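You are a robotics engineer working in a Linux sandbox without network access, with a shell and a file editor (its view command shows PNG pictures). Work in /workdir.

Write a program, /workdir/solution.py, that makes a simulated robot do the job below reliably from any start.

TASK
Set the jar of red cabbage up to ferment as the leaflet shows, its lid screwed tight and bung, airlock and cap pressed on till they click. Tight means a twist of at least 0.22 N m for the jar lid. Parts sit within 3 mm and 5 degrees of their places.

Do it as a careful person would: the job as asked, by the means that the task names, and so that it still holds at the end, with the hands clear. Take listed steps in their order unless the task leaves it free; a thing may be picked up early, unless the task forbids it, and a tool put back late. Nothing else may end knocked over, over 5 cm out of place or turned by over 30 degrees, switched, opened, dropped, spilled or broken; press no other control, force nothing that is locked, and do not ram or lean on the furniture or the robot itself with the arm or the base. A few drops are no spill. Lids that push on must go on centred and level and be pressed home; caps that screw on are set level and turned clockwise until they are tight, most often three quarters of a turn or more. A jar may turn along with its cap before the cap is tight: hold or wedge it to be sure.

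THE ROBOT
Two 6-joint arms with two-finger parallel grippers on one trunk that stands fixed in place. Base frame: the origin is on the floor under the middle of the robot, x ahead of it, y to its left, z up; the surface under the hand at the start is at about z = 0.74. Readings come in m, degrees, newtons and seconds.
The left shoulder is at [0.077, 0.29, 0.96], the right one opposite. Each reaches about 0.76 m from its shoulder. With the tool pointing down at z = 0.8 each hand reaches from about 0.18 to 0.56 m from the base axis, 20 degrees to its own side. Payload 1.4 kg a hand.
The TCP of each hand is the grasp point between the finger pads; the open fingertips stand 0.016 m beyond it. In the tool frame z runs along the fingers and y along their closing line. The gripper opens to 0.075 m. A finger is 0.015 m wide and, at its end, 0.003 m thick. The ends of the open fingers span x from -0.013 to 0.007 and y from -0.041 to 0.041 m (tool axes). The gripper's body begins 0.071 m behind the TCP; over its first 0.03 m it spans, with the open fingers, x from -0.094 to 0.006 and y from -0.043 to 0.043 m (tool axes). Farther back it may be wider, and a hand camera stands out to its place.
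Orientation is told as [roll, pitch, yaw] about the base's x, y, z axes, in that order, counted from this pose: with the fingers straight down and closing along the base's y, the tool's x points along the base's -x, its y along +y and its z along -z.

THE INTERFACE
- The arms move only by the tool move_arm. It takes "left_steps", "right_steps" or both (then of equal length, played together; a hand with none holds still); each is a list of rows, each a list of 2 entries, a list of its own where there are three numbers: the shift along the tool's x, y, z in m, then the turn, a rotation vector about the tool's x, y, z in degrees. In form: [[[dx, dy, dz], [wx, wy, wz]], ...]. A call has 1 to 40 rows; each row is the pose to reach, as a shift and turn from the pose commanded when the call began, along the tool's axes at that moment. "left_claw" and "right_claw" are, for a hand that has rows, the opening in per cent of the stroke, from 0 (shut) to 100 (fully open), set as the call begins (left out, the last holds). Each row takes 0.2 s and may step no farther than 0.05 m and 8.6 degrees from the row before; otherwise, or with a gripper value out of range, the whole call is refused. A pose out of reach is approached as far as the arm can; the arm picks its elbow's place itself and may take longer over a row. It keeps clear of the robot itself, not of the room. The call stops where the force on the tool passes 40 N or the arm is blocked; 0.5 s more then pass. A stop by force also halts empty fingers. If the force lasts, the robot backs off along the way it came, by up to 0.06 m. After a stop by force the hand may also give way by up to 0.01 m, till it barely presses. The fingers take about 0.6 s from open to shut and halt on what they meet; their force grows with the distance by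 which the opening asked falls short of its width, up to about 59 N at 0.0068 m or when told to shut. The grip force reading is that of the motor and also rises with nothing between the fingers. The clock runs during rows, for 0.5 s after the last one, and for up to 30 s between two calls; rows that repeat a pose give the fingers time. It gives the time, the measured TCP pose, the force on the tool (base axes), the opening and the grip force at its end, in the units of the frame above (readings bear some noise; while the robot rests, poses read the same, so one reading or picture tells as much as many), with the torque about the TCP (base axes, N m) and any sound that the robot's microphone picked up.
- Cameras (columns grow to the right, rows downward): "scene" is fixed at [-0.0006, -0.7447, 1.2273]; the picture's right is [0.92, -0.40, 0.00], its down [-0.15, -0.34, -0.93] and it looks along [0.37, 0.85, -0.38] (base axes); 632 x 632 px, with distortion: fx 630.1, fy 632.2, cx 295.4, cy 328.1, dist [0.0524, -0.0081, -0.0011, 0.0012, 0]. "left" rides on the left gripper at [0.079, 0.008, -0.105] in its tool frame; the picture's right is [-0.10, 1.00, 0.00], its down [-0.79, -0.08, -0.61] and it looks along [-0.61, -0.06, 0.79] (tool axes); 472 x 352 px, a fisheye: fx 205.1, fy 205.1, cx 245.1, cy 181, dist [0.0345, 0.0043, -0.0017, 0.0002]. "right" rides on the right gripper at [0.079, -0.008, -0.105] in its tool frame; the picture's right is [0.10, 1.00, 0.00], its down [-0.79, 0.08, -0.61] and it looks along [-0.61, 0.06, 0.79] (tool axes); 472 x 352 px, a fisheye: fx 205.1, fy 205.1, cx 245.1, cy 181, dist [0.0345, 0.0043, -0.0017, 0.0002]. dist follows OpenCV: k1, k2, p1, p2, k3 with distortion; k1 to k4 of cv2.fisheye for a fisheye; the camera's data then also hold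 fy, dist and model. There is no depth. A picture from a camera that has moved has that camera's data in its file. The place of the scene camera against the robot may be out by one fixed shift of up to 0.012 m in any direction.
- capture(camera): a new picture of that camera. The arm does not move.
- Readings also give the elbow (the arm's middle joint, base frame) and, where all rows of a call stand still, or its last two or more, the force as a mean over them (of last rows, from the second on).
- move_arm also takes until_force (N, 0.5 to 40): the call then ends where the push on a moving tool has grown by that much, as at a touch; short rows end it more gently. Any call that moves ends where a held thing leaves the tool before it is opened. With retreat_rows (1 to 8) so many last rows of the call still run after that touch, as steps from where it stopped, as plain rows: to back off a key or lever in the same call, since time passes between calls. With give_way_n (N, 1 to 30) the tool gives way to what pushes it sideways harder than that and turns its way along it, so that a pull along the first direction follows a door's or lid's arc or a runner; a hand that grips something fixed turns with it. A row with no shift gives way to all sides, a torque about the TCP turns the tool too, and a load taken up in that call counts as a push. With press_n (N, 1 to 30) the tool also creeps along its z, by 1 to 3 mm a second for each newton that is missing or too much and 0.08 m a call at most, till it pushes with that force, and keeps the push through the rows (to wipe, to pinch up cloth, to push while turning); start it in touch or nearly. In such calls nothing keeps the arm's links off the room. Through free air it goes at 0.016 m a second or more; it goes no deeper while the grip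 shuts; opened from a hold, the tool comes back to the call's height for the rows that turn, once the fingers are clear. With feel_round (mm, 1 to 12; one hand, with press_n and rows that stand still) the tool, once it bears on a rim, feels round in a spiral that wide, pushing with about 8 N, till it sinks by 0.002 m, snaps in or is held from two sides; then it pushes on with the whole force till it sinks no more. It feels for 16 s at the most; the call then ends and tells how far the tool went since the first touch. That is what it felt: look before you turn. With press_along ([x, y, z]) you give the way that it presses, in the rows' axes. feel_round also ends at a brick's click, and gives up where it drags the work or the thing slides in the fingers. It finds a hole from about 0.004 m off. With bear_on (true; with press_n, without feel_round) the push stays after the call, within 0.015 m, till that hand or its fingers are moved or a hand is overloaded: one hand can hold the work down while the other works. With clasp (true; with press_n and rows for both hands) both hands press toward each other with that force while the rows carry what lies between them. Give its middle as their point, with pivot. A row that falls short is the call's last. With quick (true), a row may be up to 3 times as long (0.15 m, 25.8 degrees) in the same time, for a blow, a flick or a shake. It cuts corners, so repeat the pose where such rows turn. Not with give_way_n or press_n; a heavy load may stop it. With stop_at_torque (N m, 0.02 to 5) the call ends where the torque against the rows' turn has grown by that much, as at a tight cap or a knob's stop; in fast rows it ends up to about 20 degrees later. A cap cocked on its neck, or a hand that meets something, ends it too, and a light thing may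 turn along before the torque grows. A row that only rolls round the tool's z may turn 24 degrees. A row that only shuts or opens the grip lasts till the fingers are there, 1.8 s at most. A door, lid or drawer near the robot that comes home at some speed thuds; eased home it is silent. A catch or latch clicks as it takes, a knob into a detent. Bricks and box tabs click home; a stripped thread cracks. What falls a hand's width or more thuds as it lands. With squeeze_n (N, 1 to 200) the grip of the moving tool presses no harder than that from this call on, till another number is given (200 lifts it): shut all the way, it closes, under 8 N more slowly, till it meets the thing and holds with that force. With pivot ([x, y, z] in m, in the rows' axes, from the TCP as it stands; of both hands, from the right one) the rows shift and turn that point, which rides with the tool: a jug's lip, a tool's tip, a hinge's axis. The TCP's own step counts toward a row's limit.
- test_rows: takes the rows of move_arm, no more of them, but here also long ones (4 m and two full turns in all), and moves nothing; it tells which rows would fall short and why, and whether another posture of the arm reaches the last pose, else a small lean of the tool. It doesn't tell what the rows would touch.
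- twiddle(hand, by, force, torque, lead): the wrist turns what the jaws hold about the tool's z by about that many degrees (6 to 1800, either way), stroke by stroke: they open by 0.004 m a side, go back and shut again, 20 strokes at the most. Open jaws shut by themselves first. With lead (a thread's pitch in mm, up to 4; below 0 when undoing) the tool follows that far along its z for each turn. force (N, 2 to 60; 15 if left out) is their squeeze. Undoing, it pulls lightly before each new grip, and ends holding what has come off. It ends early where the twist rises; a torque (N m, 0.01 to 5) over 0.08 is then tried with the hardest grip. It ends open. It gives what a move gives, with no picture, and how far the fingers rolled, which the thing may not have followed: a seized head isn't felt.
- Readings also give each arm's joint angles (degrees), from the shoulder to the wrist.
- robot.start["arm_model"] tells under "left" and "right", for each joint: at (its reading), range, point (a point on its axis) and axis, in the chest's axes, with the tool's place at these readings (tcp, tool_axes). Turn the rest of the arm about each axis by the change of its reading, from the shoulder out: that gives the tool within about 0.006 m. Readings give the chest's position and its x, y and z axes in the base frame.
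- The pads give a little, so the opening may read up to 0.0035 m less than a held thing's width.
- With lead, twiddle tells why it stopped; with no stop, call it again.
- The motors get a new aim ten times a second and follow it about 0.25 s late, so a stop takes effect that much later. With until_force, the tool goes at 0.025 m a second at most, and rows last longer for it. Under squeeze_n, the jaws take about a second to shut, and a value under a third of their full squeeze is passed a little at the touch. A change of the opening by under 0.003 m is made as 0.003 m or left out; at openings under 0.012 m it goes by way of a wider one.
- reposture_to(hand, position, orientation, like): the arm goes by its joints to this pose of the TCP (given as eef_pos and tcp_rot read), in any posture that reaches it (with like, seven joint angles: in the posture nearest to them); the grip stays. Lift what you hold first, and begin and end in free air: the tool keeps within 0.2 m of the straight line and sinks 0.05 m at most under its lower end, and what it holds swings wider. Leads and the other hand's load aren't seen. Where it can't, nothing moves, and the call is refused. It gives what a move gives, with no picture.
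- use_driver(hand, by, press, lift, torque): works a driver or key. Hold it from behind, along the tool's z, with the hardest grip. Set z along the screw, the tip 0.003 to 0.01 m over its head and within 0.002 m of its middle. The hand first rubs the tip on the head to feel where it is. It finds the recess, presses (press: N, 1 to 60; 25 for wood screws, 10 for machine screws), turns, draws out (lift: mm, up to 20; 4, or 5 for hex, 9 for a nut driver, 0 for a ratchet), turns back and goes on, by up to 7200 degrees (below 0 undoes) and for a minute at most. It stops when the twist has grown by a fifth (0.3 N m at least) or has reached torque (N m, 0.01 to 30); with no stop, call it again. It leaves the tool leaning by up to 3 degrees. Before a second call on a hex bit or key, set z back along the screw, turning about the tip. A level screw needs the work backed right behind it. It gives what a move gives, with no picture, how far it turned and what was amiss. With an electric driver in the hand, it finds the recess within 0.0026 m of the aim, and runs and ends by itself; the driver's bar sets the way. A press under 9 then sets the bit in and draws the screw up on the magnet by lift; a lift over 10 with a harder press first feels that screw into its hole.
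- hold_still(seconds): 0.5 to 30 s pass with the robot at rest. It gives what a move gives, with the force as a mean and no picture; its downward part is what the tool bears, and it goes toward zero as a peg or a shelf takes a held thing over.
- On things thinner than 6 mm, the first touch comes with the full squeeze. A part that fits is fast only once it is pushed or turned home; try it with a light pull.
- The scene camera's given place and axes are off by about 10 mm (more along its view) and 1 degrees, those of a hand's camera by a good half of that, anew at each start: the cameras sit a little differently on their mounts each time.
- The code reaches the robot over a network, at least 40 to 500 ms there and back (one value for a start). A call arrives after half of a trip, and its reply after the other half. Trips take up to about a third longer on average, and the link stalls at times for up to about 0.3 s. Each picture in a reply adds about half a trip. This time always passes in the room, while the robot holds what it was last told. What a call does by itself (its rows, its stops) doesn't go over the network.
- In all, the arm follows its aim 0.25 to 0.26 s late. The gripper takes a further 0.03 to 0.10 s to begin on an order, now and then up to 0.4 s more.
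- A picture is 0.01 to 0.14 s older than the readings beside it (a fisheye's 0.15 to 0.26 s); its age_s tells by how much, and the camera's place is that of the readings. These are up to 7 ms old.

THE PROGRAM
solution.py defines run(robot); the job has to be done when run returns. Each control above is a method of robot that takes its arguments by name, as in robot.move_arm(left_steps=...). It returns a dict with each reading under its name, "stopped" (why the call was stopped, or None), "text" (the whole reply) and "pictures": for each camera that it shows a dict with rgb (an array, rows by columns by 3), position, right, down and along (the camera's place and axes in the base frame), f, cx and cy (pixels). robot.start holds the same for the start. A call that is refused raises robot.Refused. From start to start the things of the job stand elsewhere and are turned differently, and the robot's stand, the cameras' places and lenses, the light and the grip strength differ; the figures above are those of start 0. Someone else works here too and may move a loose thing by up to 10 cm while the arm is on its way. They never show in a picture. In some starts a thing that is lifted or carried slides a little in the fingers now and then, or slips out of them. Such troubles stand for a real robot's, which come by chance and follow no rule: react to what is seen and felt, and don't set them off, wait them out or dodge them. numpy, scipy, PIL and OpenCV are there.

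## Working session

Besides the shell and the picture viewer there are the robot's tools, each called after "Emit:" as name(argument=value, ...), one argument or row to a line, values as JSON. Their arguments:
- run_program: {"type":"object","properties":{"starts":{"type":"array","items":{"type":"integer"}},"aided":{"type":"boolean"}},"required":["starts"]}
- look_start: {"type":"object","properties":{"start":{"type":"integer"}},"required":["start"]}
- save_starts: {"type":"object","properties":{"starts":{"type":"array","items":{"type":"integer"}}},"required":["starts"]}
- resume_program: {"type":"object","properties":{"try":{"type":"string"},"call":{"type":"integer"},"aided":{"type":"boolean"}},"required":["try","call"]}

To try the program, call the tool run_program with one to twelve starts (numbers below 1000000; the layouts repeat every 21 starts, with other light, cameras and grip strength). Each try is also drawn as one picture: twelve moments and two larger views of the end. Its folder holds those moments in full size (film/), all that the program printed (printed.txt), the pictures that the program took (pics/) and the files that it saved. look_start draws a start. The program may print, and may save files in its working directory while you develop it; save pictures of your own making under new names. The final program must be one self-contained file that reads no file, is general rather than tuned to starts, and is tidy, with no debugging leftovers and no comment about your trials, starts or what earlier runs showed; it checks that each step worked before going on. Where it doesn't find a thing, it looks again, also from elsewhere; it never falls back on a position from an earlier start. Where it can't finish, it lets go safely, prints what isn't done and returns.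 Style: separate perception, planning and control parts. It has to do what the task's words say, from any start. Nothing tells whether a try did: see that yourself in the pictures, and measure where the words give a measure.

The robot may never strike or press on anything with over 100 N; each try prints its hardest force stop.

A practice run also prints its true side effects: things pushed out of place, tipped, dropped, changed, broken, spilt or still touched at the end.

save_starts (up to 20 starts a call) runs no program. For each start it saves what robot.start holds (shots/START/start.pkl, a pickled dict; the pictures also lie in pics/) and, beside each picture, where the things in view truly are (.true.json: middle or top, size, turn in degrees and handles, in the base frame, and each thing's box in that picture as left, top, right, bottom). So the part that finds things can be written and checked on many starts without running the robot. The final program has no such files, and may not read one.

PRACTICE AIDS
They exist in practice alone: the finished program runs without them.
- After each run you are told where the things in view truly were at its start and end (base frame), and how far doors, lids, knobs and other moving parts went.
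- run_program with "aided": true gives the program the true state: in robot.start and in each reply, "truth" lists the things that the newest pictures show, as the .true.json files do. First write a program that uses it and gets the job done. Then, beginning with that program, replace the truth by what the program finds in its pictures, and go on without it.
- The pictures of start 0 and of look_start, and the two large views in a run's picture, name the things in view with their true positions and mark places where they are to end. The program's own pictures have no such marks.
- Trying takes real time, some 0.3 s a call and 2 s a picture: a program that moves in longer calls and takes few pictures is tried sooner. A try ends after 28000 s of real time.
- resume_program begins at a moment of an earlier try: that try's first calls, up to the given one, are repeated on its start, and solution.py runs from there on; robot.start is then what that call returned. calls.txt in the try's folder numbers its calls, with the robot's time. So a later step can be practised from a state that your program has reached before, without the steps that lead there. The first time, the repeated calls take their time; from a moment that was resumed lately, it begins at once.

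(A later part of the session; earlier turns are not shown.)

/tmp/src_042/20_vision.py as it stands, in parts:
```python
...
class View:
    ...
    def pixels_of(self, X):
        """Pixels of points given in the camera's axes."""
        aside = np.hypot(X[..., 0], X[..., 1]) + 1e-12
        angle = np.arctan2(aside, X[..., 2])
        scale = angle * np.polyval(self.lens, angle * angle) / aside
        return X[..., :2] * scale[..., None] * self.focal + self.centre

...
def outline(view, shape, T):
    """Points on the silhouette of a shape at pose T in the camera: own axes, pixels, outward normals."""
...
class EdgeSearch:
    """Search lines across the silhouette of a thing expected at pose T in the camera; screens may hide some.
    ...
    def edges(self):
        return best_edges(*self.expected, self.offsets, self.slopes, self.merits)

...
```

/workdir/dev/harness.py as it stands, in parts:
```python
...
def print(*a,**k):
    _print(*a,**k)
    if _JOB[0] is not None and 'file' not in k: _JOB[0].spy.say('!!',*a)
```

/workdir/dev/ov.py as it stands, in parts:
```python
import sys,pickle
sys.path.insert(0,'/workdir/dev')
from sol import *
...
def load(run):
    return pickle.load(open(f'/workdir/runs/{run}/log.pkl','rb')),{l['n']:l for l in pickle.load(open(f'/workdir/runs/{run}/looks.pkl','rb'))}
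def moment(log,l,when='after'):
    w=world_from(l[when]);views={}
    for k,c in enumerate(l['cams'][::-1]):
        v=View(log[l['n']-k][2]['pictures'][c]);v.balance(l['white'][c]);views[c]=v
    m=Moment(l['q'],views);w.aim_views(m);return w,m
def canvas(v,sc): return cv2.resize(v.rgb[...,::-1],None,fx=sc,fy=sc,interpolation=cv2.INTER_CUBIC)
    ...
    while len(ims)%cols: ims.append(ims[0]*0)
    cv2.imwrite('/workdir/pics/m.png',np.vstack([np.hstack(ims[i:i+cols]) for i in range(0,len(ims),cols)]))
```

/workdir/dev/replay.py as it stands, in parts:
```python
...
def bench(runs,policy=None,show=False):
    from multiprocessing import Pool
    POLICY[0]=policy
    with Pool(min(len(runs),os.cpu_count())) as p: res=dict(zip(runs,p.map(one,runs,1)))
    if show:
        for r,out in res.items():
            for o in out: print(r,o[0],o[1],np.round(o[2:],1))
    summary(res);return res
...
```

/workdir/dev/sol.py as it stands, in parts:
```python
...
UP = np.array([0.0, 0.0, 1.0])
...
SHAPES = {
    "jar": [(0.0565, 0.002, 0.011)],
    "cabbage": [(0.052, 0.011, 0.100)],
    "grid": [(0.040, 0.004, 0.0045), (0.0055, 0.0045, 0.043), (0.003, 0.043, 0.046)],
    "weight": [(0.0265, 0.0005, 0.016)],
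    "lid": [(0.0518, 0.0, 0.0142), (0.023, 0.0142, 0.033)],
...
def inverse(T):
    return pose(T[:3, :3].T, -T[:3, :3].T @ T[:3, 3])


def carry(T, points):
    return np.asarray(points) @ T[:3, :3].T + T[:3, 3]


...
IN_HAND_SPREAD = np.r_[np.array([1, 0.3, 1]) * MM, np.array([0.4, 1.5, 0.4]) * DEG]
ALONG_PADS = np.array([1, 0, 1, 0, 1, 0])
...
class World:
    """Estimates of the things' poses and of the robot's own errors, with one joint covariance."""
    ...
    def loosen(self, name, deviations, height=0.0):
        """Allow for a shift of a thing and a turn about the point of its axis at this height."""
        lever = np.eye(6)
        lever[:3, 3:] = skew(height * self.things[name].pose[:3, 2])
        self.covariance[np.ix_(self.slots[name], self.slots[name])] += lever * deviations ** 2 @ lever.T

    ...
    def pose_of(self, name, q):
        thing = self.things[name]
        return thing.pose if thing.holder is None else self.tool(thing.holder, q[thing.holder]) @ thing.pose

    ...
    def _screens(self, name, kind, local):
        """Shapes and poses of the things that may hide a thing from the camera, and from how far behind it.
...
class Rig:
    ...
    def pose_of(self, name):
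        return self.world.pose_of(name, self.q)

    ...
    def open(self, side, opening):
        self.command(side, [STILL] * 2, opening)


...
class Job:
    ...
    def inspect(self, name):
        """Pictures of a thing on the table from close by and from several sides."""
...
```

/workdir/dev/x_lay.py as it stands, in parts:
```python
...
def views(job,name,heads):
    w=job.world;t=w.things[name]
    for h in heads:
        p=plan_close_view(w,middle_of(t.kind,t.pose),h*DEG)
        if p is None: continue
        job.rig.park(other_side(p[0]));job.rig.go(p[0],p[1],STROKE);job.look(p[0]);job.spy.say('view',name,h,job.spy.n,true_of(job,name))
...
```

```bash
cd /workdir; for a in "041_start518 166 176" "036_start87 176 184" "036_start101 173 181"; do set -- $a; awk -v a=$2 -v b=$3 '/^#/{n=substr($1,2)+0} n>=a&&n<b' runs/$1/trace.txt | grep -v "seen\|capture" | cut -c1-170; echo; done
```

```text
#166 t278 move l n3 d[0.2 0.6 1.2]  -> p[605.9 204.  920. ] F[-1.7  0.7 -0.6] M[0.02, 0.01, -0.01] w44.3 g32  
#167 t279 move l n3 d[-0.2 -0.3  0.3]  -> p[607.2 203.1 920.2] F[-2.6  0.3 -1.2] M[-0.01, 0.0, 0.02] w44.3 g32  
#168 t281 move l n3 d[ 0.5  0.  -0. ]  -> p[606.4 203.5 919. ] F[ 1.8 -0.   0.2] M[0.0, 0.03, 0.04] w44.3 g33  
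   held lid true[  0.  -1. 168.] tilt0 est[ -0.5  -0.2 169.5] tilt0.2 err[-0.5  0.8  1.5] inhand [1.1 0.1 7.9] sd [0.2 0.1 0.6]
#171 t283 move l n5 d[4.9 0.5 6.7]  -> p[606.3 203.3 913. ] F[-0.7  0.4  5. ] M[0.0, 0.01, -0.02] w44.3 g32  
   held lid true[  0.   0. 163.] tilt0 est[ -0.3  -0.  164.1] tilt0.3 err[-0.3 -0.   1.1] inhand [1.3 0.1 8. ] sd [0.2 0.1 0.5]
#174 t286 move l n2 d[0. 0. 0.] {'left_claw': 69.33} -> p[606.3 203.6 911.5] F[-0.9  0.3  0.9] M[0.01, 0.07, 0.02] w52.2 g0  
#175 t288 move l n6 d[-23.7  -0.5 -31.5]  -> p[606.8 202.9 949. ] F[ 0.5  0.1 -0.9] M[-0.01, 0.01, -0.01] w52.2 g0  
-- screw_lid

   held lid true[  0.   0. 164.] tilt1 est[  0.4  -0.3 165.2] tilt0.8 err[ 0.4 -0.3  1.2] inhand [ 0.2 -0.2  8.1] sd [0.3 0.1 0.6]
#177 t276 move l n3 d[-5.7 -0.6 -5.1]  -> p[613.7  72.7 931.5] F[ 0.2  0.2 -0.8] M[0.0, -0.03, -0.01] w44.9 g37  
#178 t277 move l n3 d[ 0.8  0.2 -1.9]  -> p[612.3  73.8 932.9] F[-1.8  0.6 -1.3] M[0.01, -0.04, 0.02] w44.9 g36  
   held lid true[ -1.   0. 169.] tilt1 est[ -1.3   0.5 170.5] tilt0.4 err[-0.3  0.5  1.5] inhand [ 0.2 -0.2  8.2] sd [0.3 0.2 0.7]
#181 t279 move l n5 d[6.2 0.6 6.4]  -> p[613.6  72.6 927.4] F[-0.2  0.3  2.2] M[0.0, -0.1, 0.0] w44.9 g37  
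   held lid true[  1.   0. 164.] tilt2 est[  0.7  -0.2 166. ] tilt1.4 err[-0.3 -0.2  2. ] inhand [-0.3 -0.1  8. ] sd [0.3 0.1 0.6]

   held lid true[ -2.   0. 169.] tilt0 est[ -0.8   0.5 170.5] tilt0.5 err[1.2 0.5 1.5] inhand [ 0.4 -0.   7.7] sd [0.3 0.1 0.5]
#174 t282 move l n3 d[-0.4 -0.2  0.1]  -> p[457.2 194.  921.4] F[ 0.2  0.1 -0.6] M[0.0, 0.03, -0.02] w43.9 g34  
#175 t283 move l n3 d[-0.3  0.5  0. ]  -> p[457.7 195.  921.8] F[ 0.7 -0.1 -1.2] M[-0.02, -0.04, -0.02] w43.9 g34  
   held lid true[ -1.   0. 169.] tilt0 est[ -0.5   0.4 170.6] tilt0.1 err[0.5 0.4 1.6] inhand [ 0.4 -0.   7.8] sd [0.3 0.1 0.5]
#178 t286 move l n6 d[ 7.4 -0.   5.5]  -> p[458.8 195.  915.1] F[-0.6 -0.3  3.2] M[0.1, 0.17, 0.02] w43.9 g34  
   held lid true[  0.   0. 163.] tilt0 est[  0.8   0.4 164. ] tilt0.2 err[0.8 0.4 1. ] inhand [ 0.5 -0.   7.9] sd [0.2 0.1 0.4]
```

```bash
cd /workdir; for r in 035_start75 035_start76 036_start96 041_start628 041_start474; do echo $r; grep "held float\|slid \|enter float" runs/$r/trace.txt | tail -9 | cut -c1-150; done; sed -n 1,60p src/20_vision.py
```

```text
035_start75
   held float true[  1.  -1. 267.] tilt4 est[  2.1  -0.5 267.8] tilt0.2 err[1.1 0.5 0.8] inhand [-1.5  0.   4.7] sd [0.3 0.1 0.5]
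   held float true[  0.  -1. 267.] tilt4 est[  2.   -0.5 267.6] tilt0.2 err[2.  0.5 0.6] inhand [-1.5 -0.   4.7] sd [0.3 0.1 0.5]
   held float true[  0.  -1. 265.] tilt4 est[  1.   -1.1 266. ] tilt0.3 err[ 1.  -0.1  1. ] inhand [-1.6 -0.1  4.8] sd [0.3 0.1 0.5]
   held float true[  1.   0. 268.] tilt4 est[  2.3   0.6 268.9] tilt0.1 err[1.3 0.6 0.9] inhand [-1.5 -0.1  4.7] sd [0.3 0.1 0.5]
   held float true[ -1.   0. 251.] tilt4 est[  0.2  -0.1 251.3] tilt0.5 err[ 1.2 -0.1  0.3] inhand [-1.4 -0.   4.5] sd [0.4 0.1 0.5]
   held float true[  1.  -1. 243.] tilt4 est[  1.8  -1.  243.2] tilt0.1 err[ 0.8 -0.   0.2] inhand [-1.5 -0.   4.5] sd [0.5 0.2 0.5]
   held float true[  1.  -1. 243.] tilt4 est[  2.2  -1.2 243.3] tilt0.2 err[ 1.2 -0.2  0.3] inhand [-1.5 -0.   4.5] sd [0.5 0.2 0.6]
   held float true[  1.  -2. 242.] tilt5 est[  2.4  -1.6 243. ] tilt0.1 err[1.4 0.4 1. ] inhand [-1.5 -0.   4.5] sd [0.6 0.2 0.6]
   held float true[  1.  -1. 243.] tilt5 est[  2.   -0.2 243.4] tilt0.1 err[1.  0.8 0.4] inhand [-1.5 -0.   4.5] sd [0.6 0.2 0.7]
035_start76
   held float true[  1.  -2. 267.] tilt2 est[  1.2  -3.1 267.5] tilt1.4 err[ 0.2 -1.1  0.5] inhand [ 0.2 -0.   7.7] sd [0.8 0.4 0.9]
   held float true[ -1.  -1. 268.] tilt3 est[ -0.1  -1.8 268.5] tilt0.1 err[ 0.9 -0.8  0.5] inhand [ 0.2 -0.1  7.7] sd [0.6 0.3 0.7]
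   held float true[  0.  -3. 254.] tilt3 est[  1.5  -3.7 253.7] tilt0.1 err[ 1.5 -0.7 -0.3] inhand [ 0.2 -0.2  7.7] sd [0.7 0.3 0.8]
   held float true[  0.  -3. 241.] tilt3 est[  0.8  -3.9 241.1] tilt0.4 err[ 0.8 -0.9  0.1] inhand [ 0.2 -0.1  7.7] sd [0.7 0.3 0.9]
   held float true[ -1.  -3. 241.] tilt3 est[ -0.4  -3.2 241.1] tilt0.4 err[ 0.6 -0.2  0.1] inhand [ 0.2 -0.1  7.8] sd [0.8 0.4 0.9]
   held float true[ -2.  -2. 241.] tilt4 est[ -0.7  -2.8 241. ] tilt0.1 err[ 1.3 -0.8 -0. ] inhand [ 0.3 -0.1  7.8] sd [0.8 0.4 0.9]
   held float true[ -2.  -2. 241.] tilt4 est[ -0.7  -2.7 241. ] tilt0.1 err[ 1.3 -0.7 -0. ] inhand [ 0.2 -0.1  7.8] sd [0.9 0.4 1. ]
   held float true[ -2.  -2. 241.] tilt4 est[ -0.7  -2.7 241. ] tilt0.1 err[ 1.3 -0.7 -0. ] inhand [ 0.3 -0.   7.8] sd [0.9 0.4 1. ]
   slid [-0.8  0.  -0.6] 0.0
036_start96
   held float true[-64.  27. 325.] tilt2 est[-59.6  27.4 326.1] tilt0.1 err[4.4 0.4 1.1] inhand [-1.2 -0.2  8.1] sd [1.3 0.2 2.5]
   held float true[ -7.   0. 284.] tilt2 est[ -5.4   0.9 285.5] tilt0.1 err[1.6 0.9 1.5] inhand [-0.2 -0.1  6.2] sd [0.5 0.2 0.9]
-- enter float
   held float true[ -1.   0. 266.] tilt2 est[  0.    0.3 267.5] tilt0.4 err[1.  0.3 1.5] inhand [-0.  -0.   5.9] sd [0.4 0.1 0.7]
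   held float true[  1.   1. 251.] tilt2 est[  2.5   0.6 251.5] tilt0.6 err[ 1.5 -0.4  0.5] inhand [-0.  -0.   5.9] sd [0.5 0.2 0.7]
   held float true[  0.   1. 241.] tilt2 est[  1.4   0.5 242.3] tilt0.1 err[ 1.4 -0.5  1.3] inhand [-0.  -0.1  6. ] sd [0.6 0.2 0.8]
   held float true[  0.   1. 241.] tilt2 est[  1.2   0.6 242.2] tilt0.4 err[ 1.2 -0.4  1.2] inhand [-0.  -0.1  6. ] sd [0.6 0.2 0.9]
   held float true[ -1.   0. 242.] tilt3 est[  0.3   0.  243. ] tilt0.2 err[1.3 0.  1. ] inhand [-0.  -0.1  6.1] sd [0.7 0.2 0.9]
   slid [-0.8  0.  -0.6] -2.0000000000000013
041_start628
   held float true[ -3.   1. 285.] tilt3 est[ -3.1   1.2 286.1] tilt0.9 err[-0.1  0.2  1.1] inhand [-2.5 -0.   5.1] sd [0.5 0.2 0.8]
-- enter float
   held float true[ -1.  -1. 266.] tilt2 est[ -0.4  -1.  266.8] tilt0.4 err[ 0.6 -0.   0.8] inhand [-2.4 -0.   4.8] sd [0.4 0.2 0.6]
   held float true[ -1.  -1. 268.] tilt2 est[ -0.2  -0.8 268.7] tilt0.2 err[0.8 0.2 0.7] inhand [-2.3 -0.   4.7] sd [0.4 0.1 0.5]
   held float true[ -1.   0. 267.] tilt2 est[ -0.3   0.2 267.4] tilt0.3 err[0.7 0.2 0.4] inhand [-2.3 -0.   4.5] sd [0.4 0.1 0.5]
   held float true[  0.   1. 252.] tilt1 est[ -0.   1. 252.] tilt0.4 err[-0.  0.  0.] inhand [-2.1 -0.   4.4] sd [0.4 0.2 0.5]
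   held float true[  2.   0. 244.] tilt2 est[  1.7   0.5 243.9] tilt0.3 err[-0.3  0.5 -0.1] inhand [-2.  -0.   4.4] sd [0.5 0.2 0.6]
   held float true[  1.   0. 244.] tilt2 est[  1.3  -0.  244. ] tilt0.2 err[ 0.3 -0.   0. ] inhand [-2.  -0.1  4.5] sd [0.6 0.2 0.7]
   slid [-0.8  0.  -0.6] 0.0
041_start474
   slid [1.1 0.  0.7] -6.000000000000006
   slid [-3.2  0.  -2.3] -1.9999999999999984
   held float true[ -53. -295.   54.] tilt0 est[ -57.6 -297.5   57.9] tilt2.6 err[-4.6 -2.5  3.9] inhand [-0.1 -0.2  5.8] sd [1.2 0.3 2.4]
   held float true[-65.  30. 325.] tilt3 est[-62.8  29.7 326.3] tilt0.3 err[ 2.2 -0.3  1.3] inhand [-0.3 -0.2  6.5] sd [1.1 0.2 2.1]
   held float true[ -5.   1. 285.] tilt3 est[ -3.4   1.9 286.9] tilt1.2 err[1.6 0.9 1.9] inhand [ 0.  -0.2  5.6] sd [0.4 0.2 0.9]
-- enter float
   held float true[ -1.   0. 268.] tilt2 est[  0.2   0.  269.6] tilt0.2 err[1.2 0.  1.6] inhand [-0.  -0.2  5.3] sd [0.4 0.1 0.6]
   held float true[ -1.   1. 249.] tilt2 est[ -0.2   0.9 250.3] tilt0.1 err[ 0.8 -0.1  1.3] inhand [ 0.3 -0.1  4.8] sd [0.4 0.2 0.6]
   held float true[  0.   0. 242.] tilt2 est[  1.4   0.4 243.4] tilt0.4 err[1.4 0.4 1.4] inhand [ 0.3 -0.1  4.9] sd [0.5 0.2 0.7]
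# =============================================================================
# Perception: pictures, outlines and the map
# =============================================================================

# Hue (degrees), its tolerance and the range of saturation, with the table's colour taken as white.
COLOURS = {
    "jar": (182, 30, 0.12, 9), "cabbage": (-42, 38, 0.08, 9), "grid": (-100, 28, 0.03, 0.125),
    "weight": (-110, 13, 0.19, 9), "lid": (182, 25, 0.17, 9), "bung": (53, 10, 0.38, 9),
    "airlock": (-120, 28, 0.07, 0.45), "float": (80, 12, 0.28, 9), "cap": (26, 14, 0.33, 9),
    "stand": (62, 14, 0.11, 0.33), "paper": (-100, 40, 0.03, 0.13), "sunk float": (112, 32, 0.04, 0.25),
}
OPAQUE = ("grid", "weight", "lid", "bung", "float", "cap")

Edges = namedtuple("Edges", "points pixels normals")


class View:
    """One picture of a hand's camera with its fisheye lens, split into colour channels."""

    def __init__(self, picture):
        self.rgb = picture["rgb"]
        self.focal = np.array([picture["f"], picture["fy"]])
        self.centre = np.array([picture["cx"], picture["cy"]])
        self.lens = np.r_[picture["dist"][3::-1], 1]
        axes = np.array([picture["right"], picture["down"], picture["along"]]).T
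        self.given_pose = pose(Rotation.from_matrix(axes).as_matrix(), picture["position"])
        self.pose = self.given_pose

    def balance(self, white):
        colour = (self.rgb / white).astype(np.float32)
        r, g, b = np.moveaxis(colour, 2, 0)
        warm, yellow = (r - g) / 2, (r + g - 2 * b) * 0.2887
        self.linear = colour ** 2.2
        self.light = (r + g + b) / 3
        self.saturation = np.hypot(warm, yellow) / (self.light + 0.02)
        self.hue = np.degrees(np.arctan2(yellow, warm))
        self.robot = (self.light < 0.33) & (self.saturation < 0.2)
        self.hand = cv2.dilate(cv2.erode(self.robot.astype(np.uint8), np.ones((3, 3))), np.ones((7, 7))) > 0
        self.table = (self.saturation < 0.04) & (self.light > 0.55)
        self.masks = {}

    def table_colour(self):
        """Median colour of the bright pixels where the table should be; None if little shows."""
        x, y = np.meshgrid(np.arange(0.25, 0.65, 0.01), np.arange(-0.4, 0.5, 0.01))
        pixels = self.project(np.c_[x.ravel(), y.ravel(), np.full(x.size, TABLE_Z)])
        colours = self.sample(self.rgb, pixels).astype(float)
        warm = (colours[:, 0] > 1.02 * colours[:, 2]) & (colours.min(1) > 0.68 * colours.max(1))
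        colours = colours[warm & (colours[:, 2] > 75)]
        if len(colours) < 60:
            return None
        light = colours.sum(1)
        return np.median(colours[light > 0.7 * np.percentile(light, 85)], 0)

    def mask(self, kind):
        if kind not in self.masks:
            hue, tolerance, low, high = COLOURS[kind]
            darkest = 0.7 if kind in ("grid", "paper") else 0.15
            self.masks[kind] = ((np.abs((self.hue - hue + 180) % 360 - 180) < tolerance)
                                & (self.saturation > low) & (self.saturation < high)
                                & (self.light > darkest))
```

```bash
cd /workdir; sed -n 112,250p src/20_vision.py
```

```text
    return depth


def rim_points(radius, z, count):
    a = np.arange(count) * 2 * np.pi / count
    points = np.c_[radius * np.cos(a), radius * np.sin(a), np.full(count, z)]
    return points, np.c_[-np.sin(a), np.cos(a), np.zeros(count)]


def outline(view, shape, T):
    """Points on the silhouette of a shape at pose T in the camera: own axes, pixels, outward normals."""
    eye = inverse(T)[:3, 3]
    distance, aside = np.linalg.norm(eye), np.hypot(eye[0], eye[1])
    density = view.focal[0] / distance / 1.5
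    parts = []
    for radius, bottom, top in shape:
        count = int(np.clip(2 * np.pi * radius * density, 12, 140))
        parts += [rim_points(radius, z, count) for z in (bottom, top)]
        if aside > radius:
            count = int(np.clip((top - bottom) * density * aside / distance, 1, 40))
            heights = bottom + (top - bottom) * (np.arange(count) + 0.5) / count
            for a in np.arctan2(eye[1], eye[0]) + np.array([-1, 1]) * np.arccos(radius / aside):
                points = np.outer(heights, UP) + radius * np.array([np.cos(a), np.sin(a), 0])
                parts.append((points, np.tile(UP, (count, 1))))
    points, tangents = (np.vstack(column) for column in zip(*parts))
    pixels = view.pixels_of(carry(T, points))
    normals = unit(view.pixels_of(carry(T, points + 1e-4 * tangents)) - pixels) @ [[0, -1], [1, 0]]
    beside = view.rays_of(np.vstack([pixels + 0.3 * normals, pixels - 0.3 * normals])) @ T[:3, :3]
    ahead, behind = np.isfinite(ray_depths(shape, eye, beside)).reshape(2, -1)
    normals[ahead] *= -1
    keep = ahead != behind
    return points[keep], pixels[keep], normals[keep]


def search_lines(pixels, normals, reach):
    offsets = np.arange(-reach - 3, reach + 3.01, 0.5)
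    return offsets, pixels[:, None] + normals[:, None] * offsets[:, None]


def slopes_of(profiles):
    slopes = np.zeros_like(profiles)
    slopes[:, 2:-2] = profiles[:, 4:] + profiles[:, 3:-1] - profiles[:, 1:-3] - profiles[:, :-4]
    return slopes


def between(inside, outside):
    """The places on each search line that have an inside shortly before and an outside shortly after them."""
    return np.pad(inside[:, :-12] & outside[:, 12:] & outside[:, 10:-2], ((0, 0), (6, 6)))


def peaks_of(slopes):
    return np.pad((slopes[:, 1:-1] >= slopes[:, 2:]) & (slopes[:, 1:-1] >= slopes[:, :-2]), ((0, 0), (1, 1)))


def best_edges(points, pixels, normals, offsets, slopes, merits):
    """The best peak of slope on each search line that has one; merits weigh the places."""
    scores = slopes * merits * peaks_of(slopes) * (1 - 0.5 * np.abs(offsets) / offsets[-1])
    best, near = scores.argmax(1).clip(3, len(offsets) - 4), np.arange(-3, 4)
    peak = np.take_along_axis(slopes, best[:, None] + near, 1)
    peak = np.maximum(peak - 0.6 * peak[:, 3:4], 0)
    offset, found = offsets[best] + 0.5 * (peak @ near) / (peak.sum(1) + 1e-9), scores.max(1) > 0
    return Edges(points[found], (pixels + normals * offset[:, None])[found], normals[found])


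def edge_profiles(view, kind, lines, colours):
    """Along each line of pixels, a value that rises where a thing ends, and which pixels are the thing's."""
    if kind == "airlock":
        warmth = np.log((colours[..., 0] + 0.01) / (colours[..., 2] + 0.01))
        step = warmth - np.median(warmth[:, -4:], 1, keepdims=True)
        return 0.4 * np.clip(step, -0.45, 0.1), (step < -0.2) & (warmth < -0.25)
    if kind == "cabbage":
        red, blue = (np.log((colours[..., channel] + 0.01) / (colours[..., 1] + 0.01)) for channel in (0, 2))
        return -0.3 * np.tanh((red - 0.2) / 0.1), (red > 0.2) & (blue > -0.05)
    own = view.sample(view.mask(kind), lines) > 0.5
    if kind == "sunk float":
        return 0.4 * np.log((colours[..., 2] + 0.01) / (colours[..., 1] + 0.01)), own
    if kind == "grid" or not own.any():
        return -0.6 * colours[..., 2], own
    deep = own[:, :-4] & own[:, 4:]
    tint = unit(np.median(unit(colours[:, :-4][deep] if deep.any() else colours[own]), 0))
    return np.linalg.norm(colours - (colours @ tint)[..., None] * tint, axis=2), own


class EdgeSearch:
    """Search lines across the silhouette of a thing expected at pose T in the camera; screens may hide some.

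    counts tells how many lines are in sight, and on how many the thing's own colour ends.
    By contrast, an opaque thing is also measured where a sheen or a like background hides its colour.
    """

    def __init__(self, view, kind, T, reach, screens=(), by_contrast=False):
        points, pixels, normals = outline(view, SHAPES[kind], T)
        shown = (view.sample(view.light, pixels + 3 * normals) > 0.05) & (view.sample(view.hand, pixels) < 0.5)
        distances = length(carry(T, points))
        for shape, other, behind in screens:
            rays = view.rays_of(pixels[shown] + normals[shown]) @ other[:3, :3]
            shown[shown] = ray_depths(shape, inverse(other)[:3, 3], rays) > distances[shown] + behind
        self.expected = Edges(points[shown], pixels[shown], normals[shown])
        self.offsets, lines = search_lines(pixels[shown], normals[shown], reach)
        colours = view.sample(view.linear, lines)
        profiles, own = edge_profiles(view, kind, lines, colours)
        free = (view.sample(view.robot, lines) < 0.3) & (view.sample(view.light, lines) > 0.1)
        self.slopes, ends = slopes_of(profiles), between(own, free & ~own)
        self.merits = ends & (self.slopes > 0.08)
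        self.strengths = 1.0 * self.merits
        self.counts = (shown.sum(), (self.merits & peaks_of(self.slopes)).any(1).sum())
        if by_contrast and kind in OPAQUE:
            self.slopes = length(slopes_of(colours))
            contrasts = between(free, free) * self.slopes / (length(colours) + 0.02)
            self.merits = (contrasts > 0.2) * (1 + ends)
            self.strengths = np.minimum(contrasts / 0.6, 1) * (0.8 + 0.2 * ends)

    def edges(self):
        return best_edges(*self.expected, self.offsets, self.slopes, self.merits)

    def support(self, moves):
        """The share of the outline that lies on an edge for each row of moves along the search lines."""
        peaks = self.strengths * peaks_of(self.slopes)
        nearness = np.exp(-(self.offsets - self.offsets[:, None]) ** 2 / 2)
        marks = (peaks[:, None] * nearness).max(2)
        columns = np.round(2 * (moves - self.offsets[0])).astype(int).clip(0, len(self.offsets) - 1)
        return marks[np.arange(len(marks)), columns].sum(1) / max(len(marks), 1)


def edge_slopes(view, edges, T):
    """How far each edge moves along its normal for a nudge of the pose T, in the camera's axes."""
    X = carry(T, edges.points)
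    moved = view.pixels_of(X[None] + 1e-6 * np.eye(3)[:, None]) - view.pixels_of(X)
    gradient = (moved * edges.normals).sum(2).T / 1e-6
    return np.c_[gradient, np.cross(X - T[:3, 3], gradient)]


def edge_misfit(view, edges, T):
    return ((view.pixels_of(carry(T, edges.points)) - edges.pixels) * edges.normals).sum(1)


def edge_information(view, edges, T, tolerance, slack=0.15, give=0.0):
    """Normal equations of the edges for a nudge of the pose T, in the camera's axes.
```

```bash
cd /workdir; sed -n 248,275p src/20_vision.py; cat > /tmp/ft.py <<'E'
import sys,re;sys.path.insert(0,'/workdir/dev')
from ov import *
ims=[];sc=7
for r in sys.argv[1:]:
    L=open(f'/workdir/runs/{r}/trace.txt').read().split('\n');i=[k for k,l in enumerate(L) if 'enter float' in l][-1]
    log,looks=load(r);n0=int(re.match(r'#(\d+)',L[i+1])[1]);n=min(k for k in looks if k>n0);w,m=moment(log,looks[n]);col=[]
    for c,v in sorted(m.views.items(),key=lambda cv:cv[0]==w.things['float'].holder):
        T=inverse(v.pose)@w.pose_of('float',m.q);p=v.pixels_of(carry(T,[UP*0.018]))[0].astype(int);im=canvas(v,sc)
        local={k:inverse(v.pose)@w.pose_of(k,m.q) for k in w.things}
        s=EdgeSearch(v,'float',T,2,w._screens('float','float',local),True)
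        for q in outline(v,SHAPES['float'],T)[1]: cv2.circle(im,tuple(((q+.5)*sc).astype(int).tolist()),1,(255,0,0),-1)
        for q in s.edges().pixels: cv2.circle(im,tuple(((q+.5)*sc).astype(int).tolist()),1,(0,0,255),-1)
        col.append(im[(p[1]-34)*sc:(p[1]+34)*sc,(p[0]-25)*sc:(p[0]+25)*sc])
    ims.append(np.vstack(col))
cv2.imwrite('/workdir/pics/m.png',np.hstack(ims))
E
python3 /tmp/ft.py 035_start75 041_start474 041_start628 036_start96
```

```text
def edge_information(view, edges, T, tolerance, slack=0.15, give=0.0):
    """Normal equations of the edges for a nudge of the pose T, in the camera's axes.

    The outline as a whole may be shifted by about slack pixels, and swollen, tapered or stretched by give more.
    """
    misfit, slopes = edge_misfit(view, edges, T), edge_slopes(view, edges, T)
    heights = edges.points[:, 2] - edges.points[:, 2].mean()
    J = np.c_[slopes, edges.normals, np.ones(len(misfit)), heights / (heights.std() + 2 * MM),
              np.abs(slopes[:, :3] @ T[:3, 2]) / length(slopes[:, :3])]
    weights = 1 / (1 + (misfit / tolerance) ** 2) ** 2 / max(tolerance, 0.6) ** 2
    H, g = J.T * weights @ J, J.T * weights @ misfit
    gain = np.linalg.solve(H[6:, 6:] + np.diag((slack + give * np.array([0, 0, 1, 0.5, 0.5])) ** -2.0), H[6:, :6]).T
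    return H[:6, :6] - gain @ H[6:, :6], g[:6] - gain @ g[6:]


def finger_outline(opening):
    """The outer and inner edge of each finger as the hand's camera sees them, with the side that is free."""
    z_outer, z_inner = np.linspace(13, -44, 40), np.linspace(16, -20, 20)
    thickness = np.interp(-z_outer, np.arange(-16, 49, 8), [2.4, 3.6, 5, 6.2, 8.1, 11.6, 14.8, 18, 21.2])
    flare = np.interp(-z_inner, np.arange(-16, 25, 10), [-5.3, -14.9, -22.4, -28.5, -37.3])
    half = opening / 2 / MM
    for side in (-1, 1):
        yield np.c_[7 + 0.0091 * (16 - z_outer), side * (half + thickness), z_outer] * MM, side
        x, z = np.r_[np.linspace(3, -5.3, 6)[:-1], flare], np.r_[np.full(5, 16), z_inner]
        yield np.c_[x, np.full(25, side * (half + 0.4)), z] * MM, -side


def calibrate_mount(views, opening, given):
```

View /workdir/pics/m.png

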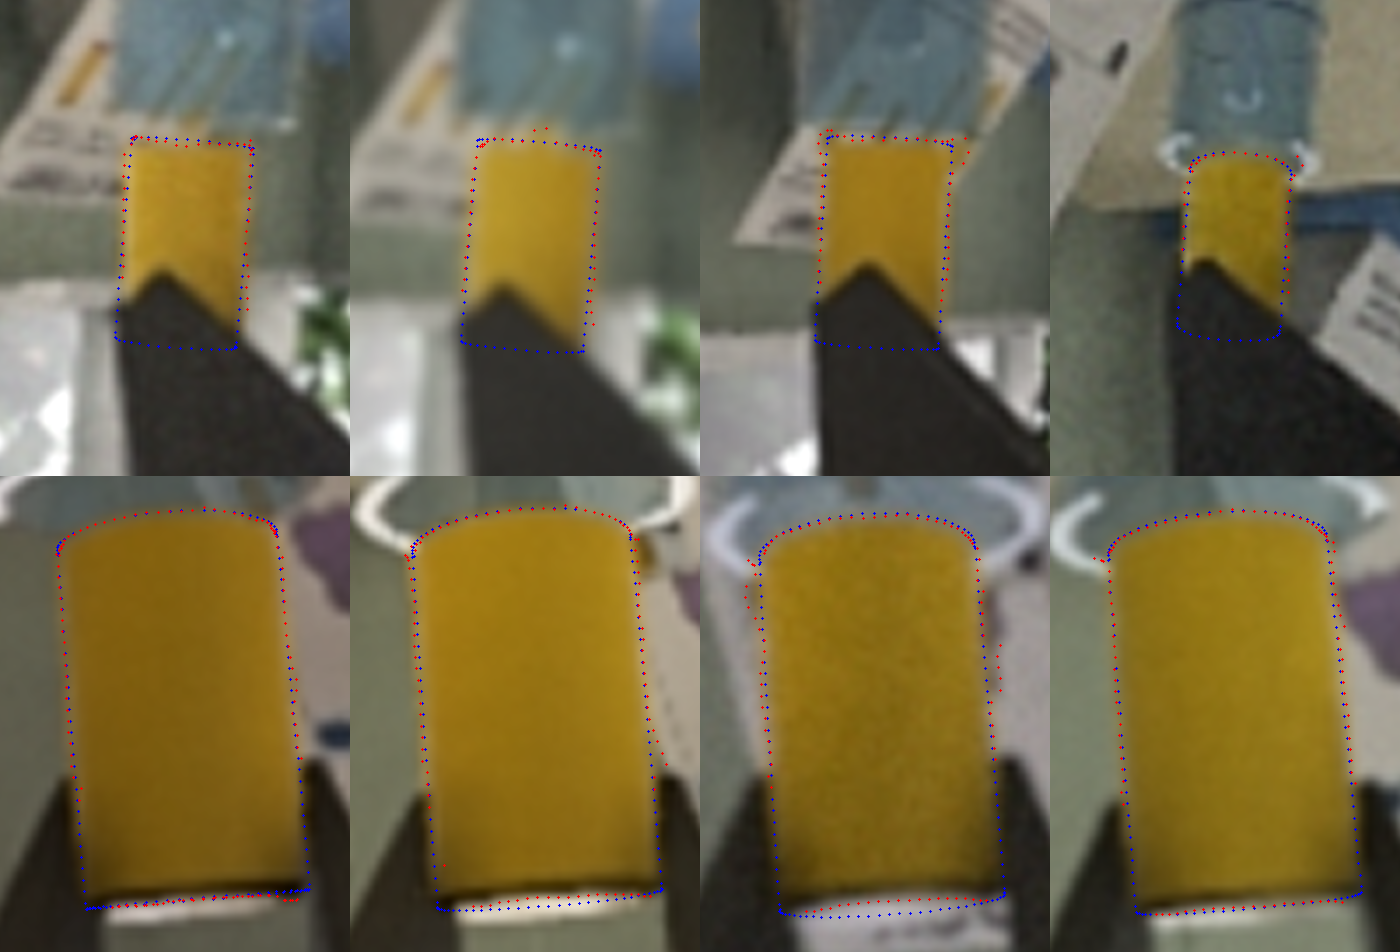

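```bash
cd /workdir; cat > /tmp/bn.py <<'E'
import sys,glob,os,inspect,time;sys.path.insert(0,'/workdir/dev')
from replay import *
runs=[os.path.basename(d) for d in sorted(glob.glob('/workdir/runs/041_*')+glob.glob('/workdir/runs/043_*'))]+['035_start75','036_start96']
src=inspect.getsource(sol.edge_information)
for v in sys.argv[1:]:
    g,turn=v.split('/');exec(src.replace('[0, 0, 1, 0.5, 0.5]','[0, 0, %s]'%g),sol.__dict__)
    sol.World.loosen_in_hand=lambda self,name,height,amount,turn=float(turn): self.loosen(name,IN_HAND_SPREAD*(np.array([.3,.3,.3,.3,turn,.3])+amount*ALONG_PADS),height)
    t0=time.time();print('==',v,flush=True);res=bench(runs);print('float tilt err',[round(abs(o[-1][5]-o[-1][6]),1) for o in ([x for x in out if x[1]=='float'] for out in res.values()) if o],'%.0fs'%(time.time()-t0),flush=True)
E
timeout 570 python3 /tmp/bn.py 1,0.5,0.5/0.3 1,2,2/0.3
```

```text
== 1,0.5,0.5/0.3
grid     n17 fwd +0.36±0.42 side +0.07±0.26 z +0.75±0.53 tilt 0.4 max 0.7 | rms 0.61 max 1.29
weight   n34 fwd +0.43±0.51 side +0.01±0.34 z +0.78±0.35 tilt 0.5 max 1.7 | rms 0.75 max 1.82
lid      n17 fwd +0.32±0.40 side +0.24±0.44 z +1.33±0.43 tilt 0.2 max 0.5 | rms 0.71 max 1.04
bung     n17 fwd +0.20±0.34 side +0.12±0.39 z +1.24±0.34 tilt 0.6 max 0.8 | rms 0.57 max 0.89
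airlock  n17 fwd -0.31±0.82 side +0.15±0.25 z +0.70±0.90 tilt 1.1 max 4.2 | rms 0.92 max 1.75
float    n17 fwd +0.33±0.49 side +0.18±0.32 z +0.05±2.93 tilt 0.8 max 2.4 | rms 0.70 max 1.41
cap      n17 fwd +0.22±0.40 side +0.22±0.31 z +1.20±0.36 tilt 0.5 max 1.0 | rms 0.59 max 1.17
all rms 0.709
float tilt err [np.float64(0.1), np.float64(1.6), np.float64(0.9), np.float64(0.4), np.float64(0.5), np.float64(0.8), np.float64(0.5), np.float64(0.2), np.float64(1.8), np.float64(0.0), np.float64(0.6), np.float64(0.5), np.float64(0.7), np.float64(0.9), np.float64(0.8), np.float64(3.0), np.float64(2.6)] 170s
== 1,2,2/0.3
grid     n17 fwd +0.34±0.42 side +0.08±0.26 z +0.77±0.55 tilt 0.4 max 0.7 | rms 0.60 max 1.24
weight   n34 fwd +0.47±0.50 side +0.01±0.36 z +0.82±0.38 tilt 0.5 max 1.8 | rms 0.78 max 1.83
lid      n17 fwd +0.30±0.39 side +0.24±0.43 z +1.34±0.45 tilt 0.2 max 0.4 | rms 0.70 max 1.03
bung     n17 fwd +0.19±0.34 side +0.11±0.39 z +1.25±0.32 tilt 0.6 max 0.8 | rms 0.56 max 0.90
airlock  n17 fwd -0.27±0.95 side +0.13±0.26 z +0.73±0.91 tilt 1.1 max 4.3 | rms 1.02 max 2.29
float    n17 fwd +0.26±0.51 side +0.18±0.31 z +0.16±2.95 tilt 0.8 max 2.1 | rms 0.67 max 1.40
cap      n17 fwd +0.23±0.39 side +0.21±0.31 z +1.25±0.36 tilt 0.5 max 0.8 | rms 0.59 max 1.18
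all rms 0.728
float tilt err [np.float64(0.2), np.float64(1.8), np.float64(0.9), np.float64(0.5), np.float64(0.4), np.float64(0.7), np.float64(0.6), np.float64(0.2), np.float64(0.8), np.float64(0.1), np.float64(0.6), np.float64(0.2), np.float64(0.7), np.float64(1.0), np.float64(0.8), np.float64(2.7), np.float64(2.8)] 193s
```

```bash
cd /workdir; for r in 041_start496 036_start97; do grep -A40 "enter float" runs/$r/trace.txt | grep -v "capture" | awk '/===== float/{exit} 1' | tail -16| cut -c1-190; done
```

```text
#502 t828 move l n3 d[ 0.6 -0.3  0.5]  -> p[ 379.1   46.2 1039.9] F[-0.1  0.2 -0.1] M[0.02, -0.02, 0.02] w21.1 g14  
#503 t830 move l n3 d[ 0.5 -0.3  0.3]  -> p[ 377.7   45.8 1038.3] F[ 0.8 -0.5  0.6] M[-0.01, 0.03, -0.05] w21.1 g13  
#504 t831 move l n3 d[-0.2  0.3 -0.1]  -> p[ 377.7   45.8 1038.3] F[0.5 0.  0.6] M[-0.01, 0.04, -0.02] w21.1 g14  
   seen l.cab:8/46 l.jar:0/27 l.lid:104/105 l.bung:13/23 l.float:26/103 l.airlock:51/92 r.cab:11/31 r.lid:109/159 r.bung:12/22 r.float:19/54 r.airlock:76/95
   held float true[ -1.   0. 279.] tilt1 est[ -0.1  -0.3 267. ] tilt0.2 err[  0.9  -0.3 -12. ] inhand [ 1.  -0.1  8.3] sd [0.5 0.2 0.7]
#507 t834 move l n8 d[ 8.4 -0.3 13.4]  -> p[ 378.    45.7 1022.7] F[ 1.2 -0.6  0.8] M[0.01, 0.0, 0.0] w21.1 g14  
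   seen l.cab:7/54 l.jar:0/40 l.lid:104/107 l.bung:18/26 l.float:22/48 l.airlock:52/103 r.cab:11/31 r.lid:111/150 r.bung:13/22 r.float:19/23 r.airlock:73/91
   held float true[ -1.   0. 263.] tilt1 est[ -0.2  -0.3 251.2] tilt0.3 err[  0.8  -0.3 -11.8] inhand [ 1.  -0.1  8.3] sd [0.5 0.2 0.6]
#510 t836 move l n4 d[5.3 0.1 9.5]  -> p[ 379.4   46.  1011.6] F[ 0.8 -1.1  0.7] M[0.0, 0.04, 0.02] w21.1 g14  
#511 t837 move l n3 d[-0.1 -0.3 -0. ]  -> p[ 378.9   45.5 1011.9] F[ 1.4 -0.8  0.4] M[0.0, 0.0, 0.01] w21.1 g13  
   seen l.cab:12/59 l.jar:0/42 l.lid:108/110 l.bung:21/27 l.float:6/33 l.airlock:56/104 r.cab:12/31 r.lid:109/149 r.bung:11/22 r.airlock:72/92
   held float true[  0.  -1. 252.] tilt1 est[  0.4  -0.7 240.3] tilt0.1 err[  0.4   0.3 -11.7] inhand [ 1.  -0.1  8.2] sd [0.6 0.2 0.7]
#514 t839 move l n2 d[0. 0. 0.] {'left_claw': 37.33} -> p[ 379.2   45.2 1012. ] F[ 0.1  0.2 -0. ] M[0.01, -0.02, 0.01] w27.9 g0  
#515 t841 move l n6 d[-20.9   0.9 -34. ]  -> p[ 379.    44.  1052.4] F[-1.3  1.5 -1.1] M[-0.03, -0.02, -0.02] w27.9 g0  
   seen l.cab:6/35 l.jar:0/16 l.lid:97/102 l.bung:13/24 l.float:7/82 l.airlock:57/103 r.cab:16/31 r.lid:110/150 r.bung:13/22 r.float:60/74 r.airlock:89/104
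   check float true[ -1.   0. 216.] tilt0 est[  0.3   0.6 216.7] tilt0.6 err[1.3 0.6 0.7] [('sunk float', np.int64(82), np.int64(7)), ('sunk float', np.int64(74), np.int64(60))]
#616 t869 move l n3 d[ 0.2 -0.9  0.1]  -> p[ 375.7   48.4 1042.2] F[ 0.3 -0.1  0.7] M[0.04, -0.02, -0.01] w21.3 g12  
#617 t870 move l n3 d[ 0.1  0.4 -0.1]  -> p[ 375.5   48.3 1042. ] F[ 0.4 -0.2  0.4] M[0.02, -0.02, -0.03] w21.3 g13  
#618 t871 move l n3 d[ 0.   0.5 -0.2]  -> p[ 375.6   48.4 1042.1] F[0.3 0.5 0. ] M[0.01, -0.05, -0.02] w21.3 g14  
#619 t873 move l n3 d[ 0.1  0.4 -0.1]  -> p[ 375.6   48.4 1042.1] F[ 0.2  0.1 -0.3] M[0.0, -0.02, -0.03] w21.3 g13  
#620 t874 move l n3 d[ 0.1  0.4 -0.1]  -> p[ 376.1   49.9 1042.1] F[ 0.7 -0.3  0.3] M[0.01, 0.0, -0.01] w21.3 g13  
   seen l.lid:80/82 l.bung:24/30 l.float:32/120 l.airlock:50/113 r.lid:77/103 r.bung:12/22 r.float:25/63 r.airlock:75/95
   held float true[  0.   1. 278.] tilt1 est[  0.1   1.  267. ] tilt0.4 err[  0.1  -0.  -11. ] inhand [ 3.  -0.1  9.5] sd [0.4 0.2 0.6]
#623 t876 move l n8 d[11.9 -0.5 10.1]  -> p[ 376.2   50.1 1026.4] F[ 0.2 -0.2  0.5] M[0.01, 0.02, -0.03] w21.3 g13  
   seen l.lid:95/97 l.bung:26/32 l.float:32/65 l.airlock:41/123 r.lid:76/102 r.bung:12/22 r.float:21/26 r.airlock:73/92
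   held float true[ -1.   1. 262.] tilt1 est[ -0.    1.4 251.7] tilt0.5 err[  1.    0.4 -10.3] inhand [ 3.  -0.1  9.6] sd [0.4 0.2 0.6]
#626 t879 move l n5 d[10.4 -0.9  9.4]  -> p[ 376.5   50.3 1013. ] F[0.2 0.2 0.3] M[-0.01, 0.01, 0.06] w21.3 g13  
#627 t880 move l n3 d[-0.1 -0.3  0.6]  -> p[ 376.5   49.2 1011.5] F[-0.3 -0.1 -0.6] M[0.02, 0.0, -0.01] w21.3 g12  
   seen l.lid:107/111 l.bung:32/37 l.float:4/37 l.airlock:63/134 r.lid:75/102 r.bung:12/22 r.airlock:70/91
   held float true[  0.   1. 247.] tilt1 est[  0.4   0.9 236.7] tilt0.0 err[  0.4  -0.1 -10.3] inhand [ 3.  -0.1  9.5] sd [0.4 0.2 0.6]
#630 t882 move l n2 d[0. 0. 0.] {'left_claw': 37.33} -> p[ 377.5   50.2 1011.4] F[-0.3  1.  -0.1] M[-0.01, 0.03, -0.05] w28.1 g0  
#631 t883 move l n6 d[-30.4   3.3 -25. ]  -> p[ 377.2   49.9 1051. ] F[ 0.1  0.1 -1. ] M[0.0, -0.04, -0.02] w28.1 g0  
```

```bash
cd /workdir; for r in 041_start496 036_start97; do grep -A40 "===== float$" runs/$r/trace.txt | grep -v "capture l.*\$x" | awk '/enter float/{exit} 1' | cut -c1-190 | head -32; done
```

```text
===== float
-- grasp float left
#448 t724 move r n28 d[ -68.9 -559.2  -44.9]  -> p[ 221.9 -494.4 1059.7] F[ 1.  -0.8  0.8] M[0.04, 0.0, -0.02] w74.7 g0  
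#449 t731 move l n29 d[115.5  78.2 347.1] {'left_claw': 50.67} -> p[ 212.8 -233.3  824.4] F[-0.2  0.1  0.3] M[-0.01, -0.04, -0.03] w39.5 g0  
#450 capture left
   seen l.float:52/94
!! Fitting the float: the float isn't where it was.
-- recover
#451 t732 move l n3 d[ 0.5 -0.7 -0.2]  -> p[ 212.8 -233.2  824.3] F[ 0.3 -0.2  0.4] M[0.0, 0.04, 0.0] w39.5 g0  
#452 t734 move l n7 d[-26.1   2.5 -42.8]  -> p[ 213.3 -232.6  872.2] F[-0.6  0.7 -0.8] M[-0.04, 0.0, 0.02] w39.5 g0  
#453 t735 move r n3 d[ 1.5 -0.5  0.2]  -> p[ 220.3 -493.5 1059.5] F[ 0.7 -0.1  0.8] M[0.0, -0.04, 0.04] w74.7 g0  
-- scan
#454 t740 move l n20 d[ 274.    87.7 -372.3] {'left_claw': 100.0} -> p[ 317.1  187.3 1050.6] F[ 0.9 -0.4  1. ] M[-0.01, 0.0, 0.02] w74.7 g0  
#455 capture left
#456 t743 move l n9 d[-0.9 98.1 -9.7] {'left_claw': 100.0} -> p[ 409.4  220.6 1061.7] F[ 0.   0.1 -0.1] M[-0.05, 0.03, -0.01] w74.7 g0  
#457 capture left
#458 t746 move l n11 d[-39.7 140.4   8.4] {'left_claw': 100.0} -> p[ 519.4  315.7 1071.2] F[-1.3  0.1 -0.7] M[0.02, 0.03, 0.02] w74.7 g0  
#459 capture left
#460 t750 move l n16 d[ 94.2 148.6 -52.1] {'left_claw': 100.0} -> p[ 377.2  426.8 1050.9] F[ 0.2 -0.1 -0.3] M[0.0, 0.0, 0.01] w74.7 g0  
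#461 capture left
#462 t753 move l n12 d[112.7 -18.9 -47.6] {'left_claw': 100.0} -> p[ 267.1  487.3 1049.7] F[0.1 0.1 0.3] M[0.0, 0.01, -0.03] w74.7 g0  
#463 capture left
#464 t756 move l n9 d[ 29.5 179.8 -10.9] {'left_claw': 100.0} -> p[ 169.5  641.7 1049.1] F[-0.1 -0.6 -0.2] M[-0.01, -0.01, 0.01] w74.7 g0  
#465 capture left
#466 t759 move l n11 d[ 83.9  32.5 -23.8] {'left_claw': 100.0} -> p[  78.9  640.4 1040.9] F[ 0.1 -0.5 -0.8] M[0.0, 0.0, -0.01] w74.7 g0  
#467 capture left
#468 t761 move l n10 d[  94.3 -174.9  -55. ]  -> p[ 225.8  495.4 1060.2] F[0.5 0.7 0.5] M[0.02, 0.05, 0.03] w74.7 g0  
#469 t766 move r n21 d[168.5 268.1 -35.6] {'right_claw': 100.0} -> p[ 318.  -191.1 1051.2] F[-0.3  0.3 -0.4] M[0.0, 0.01, -0.01] w74.7 g0  
#470 capture right
#471 t769 move r n9 d[ -2.8 -97.1  -9. ] {'right_claw': 100.0} -> p[ 408.3 -219.3 1061.6] F[-1.4 -0.2 -0.9] M[-0.02, 0.0, 0.0] w74.7 g0  
#472 capture right
#473 t772 move r n11 d[ -39.3 -141.4    8.3] {'right_claw': 100.0} -> p[ 519.  -316.1 1071.1] F[-0.9 -0.5 -0.6] M[0.02, 0.03, -0.01] w74.7 g0  
===== float
-- grasp float left
#553 t765 move r n21 d[ 111.6 -152.9 -422.3]  -> p[ 226.9 -494.1 1059. ] F[-1.   0.4 -0.7] M[0.01, 0.02, 0.03] w75.1 g0  
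#554 t769 move l n19 d[ 134.5 -323.7  144.1] {'left_claw': 50.67} -> p[ 217.1 -235.5  824.7] F[-0.8  0.8  0.2] M[-0.01, -0.02, 0.01] w39.7 g0  
#555 capture left
   seen l.float:51/115
!! Fitting the float: the float isn't where it was.
-- recover
#556 t771 move l n3 d[-0.7  1.1 -0. ]  -> p[ 217.8 -236.4  825.3] F[-0.9  1.8  0.4] M[-0.03, -0.03, 0.03] w39.7 g0  
#557 t773 move l n7 d[-39.7   5.6 -31.2]  -> p[ 218.7 -237.1  874.1] F[-0.  -0.2 -0.9] M[-0.01, -0.01, 0.0] w39.7 g0  
#558 t774 move r n3 d[-0.2  1.6  0.6]  -> p[ 227.7 -493.5 1059.4] F[-0.2  0.1 -0.1] M[-0.01, 0.0, 0.03] w75.1 g0  
-- scan
#559 t778 move l n16 d[  59.8 -148.  -363.3] {'left_claw': 100.0} -> p[ 248.6  121.8 1040.4] F[ 0.5 -1.1  0.8] M[0.0, 0.04, -0.02] w74.8 g0  
#560 capture left
#561 t780 move l n9 d[-57.7  77.4  -1.7] {'left_claw': 100.0} -> p[ 345.4  112.8 1049.4] F[ 0.3 -0.1  0.4] M[-0.04, -0.01, 0.01] w74.8 g0  
#562 capture left
#563 t783 move l n11 d[-108.9   88.9   24.5] {'left_claw': 100.0} -> p[ 479.1  165.2 1061.2] F[-2.3  1.3 -1.6] M[0.0, 0.0, -0.03] w74.8 g0  
#564 capture left
#565 t787 move l n16 d[ 16.4 176.8  13.8] {'left_claw': 100.0} -> p[ 379.8  312.7 1040. ] F[ 1.5 -0.3  1. ] M[0.0, 0.0, -0.01] w74.8 g0  
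#566 capture left
#567 t790 move l n12 d[101.8  48.  -28.8] {'left_claw': 100.0} -> p[ 301.4  396.7 1040. ] F[0.8 0.4 0.6] M[-0.01, 0.01, -0.01] w74.8 g0  
#568 capture left
#569 t792 move l n9 d[-75.1 155.9  17.1] {'left_claw': 100.0} -> p[ 266.3  567.  1040.3] F[-0.8 -1.1 -0.9] M[0.01, -0.04, 0.02] w74.8 g0  
#570 capture left
#571 t795 move l n11 d[50.4 71.7 -2.8] {'left_claw': 100.0} -> p[ 184.3  595.9 1029.9] F[0.6 1.  0.6] M[0.02, 0.0, 0.0] w74.8 g0  
#572 capture left
#573 t798 move l n9 d[ 91.3 -36.5 -52.2]  -> p[ 224.8  496.5 1061.6] F[0.7 0.7 0.8] M[0.03, 0.02, 0.02] w74.8 g0  
#574 t802 move r n19 d[264.6 257.7 -50.1] {'right_claw': 100.0} -> p[ 252.1 -123.5 1042.4] F[-0.8 -0.3 -0.5] M[0.01, -0.01, 0.01] w75.1 g0  
#575 capture right
#576 t805 move r n9 d[-57.7 -75.2  -0.6] {'right_claw': 100.0} -> p[ 342.8 -115.  1050.1] F[-1.1 -0.7 -1.3] M[0.01, 0.0, 0.0] w75.1 g0  
#577 capture right
#578 t808 move r n11 d[-110.1  -88.7   24.7] {'right_claw': 100.0} -> p[ 478.  -162.  1060.1] F[-2.  -1.  -1.4] M[-0.01, 0.0, 0.02] w75.1 g0  
```

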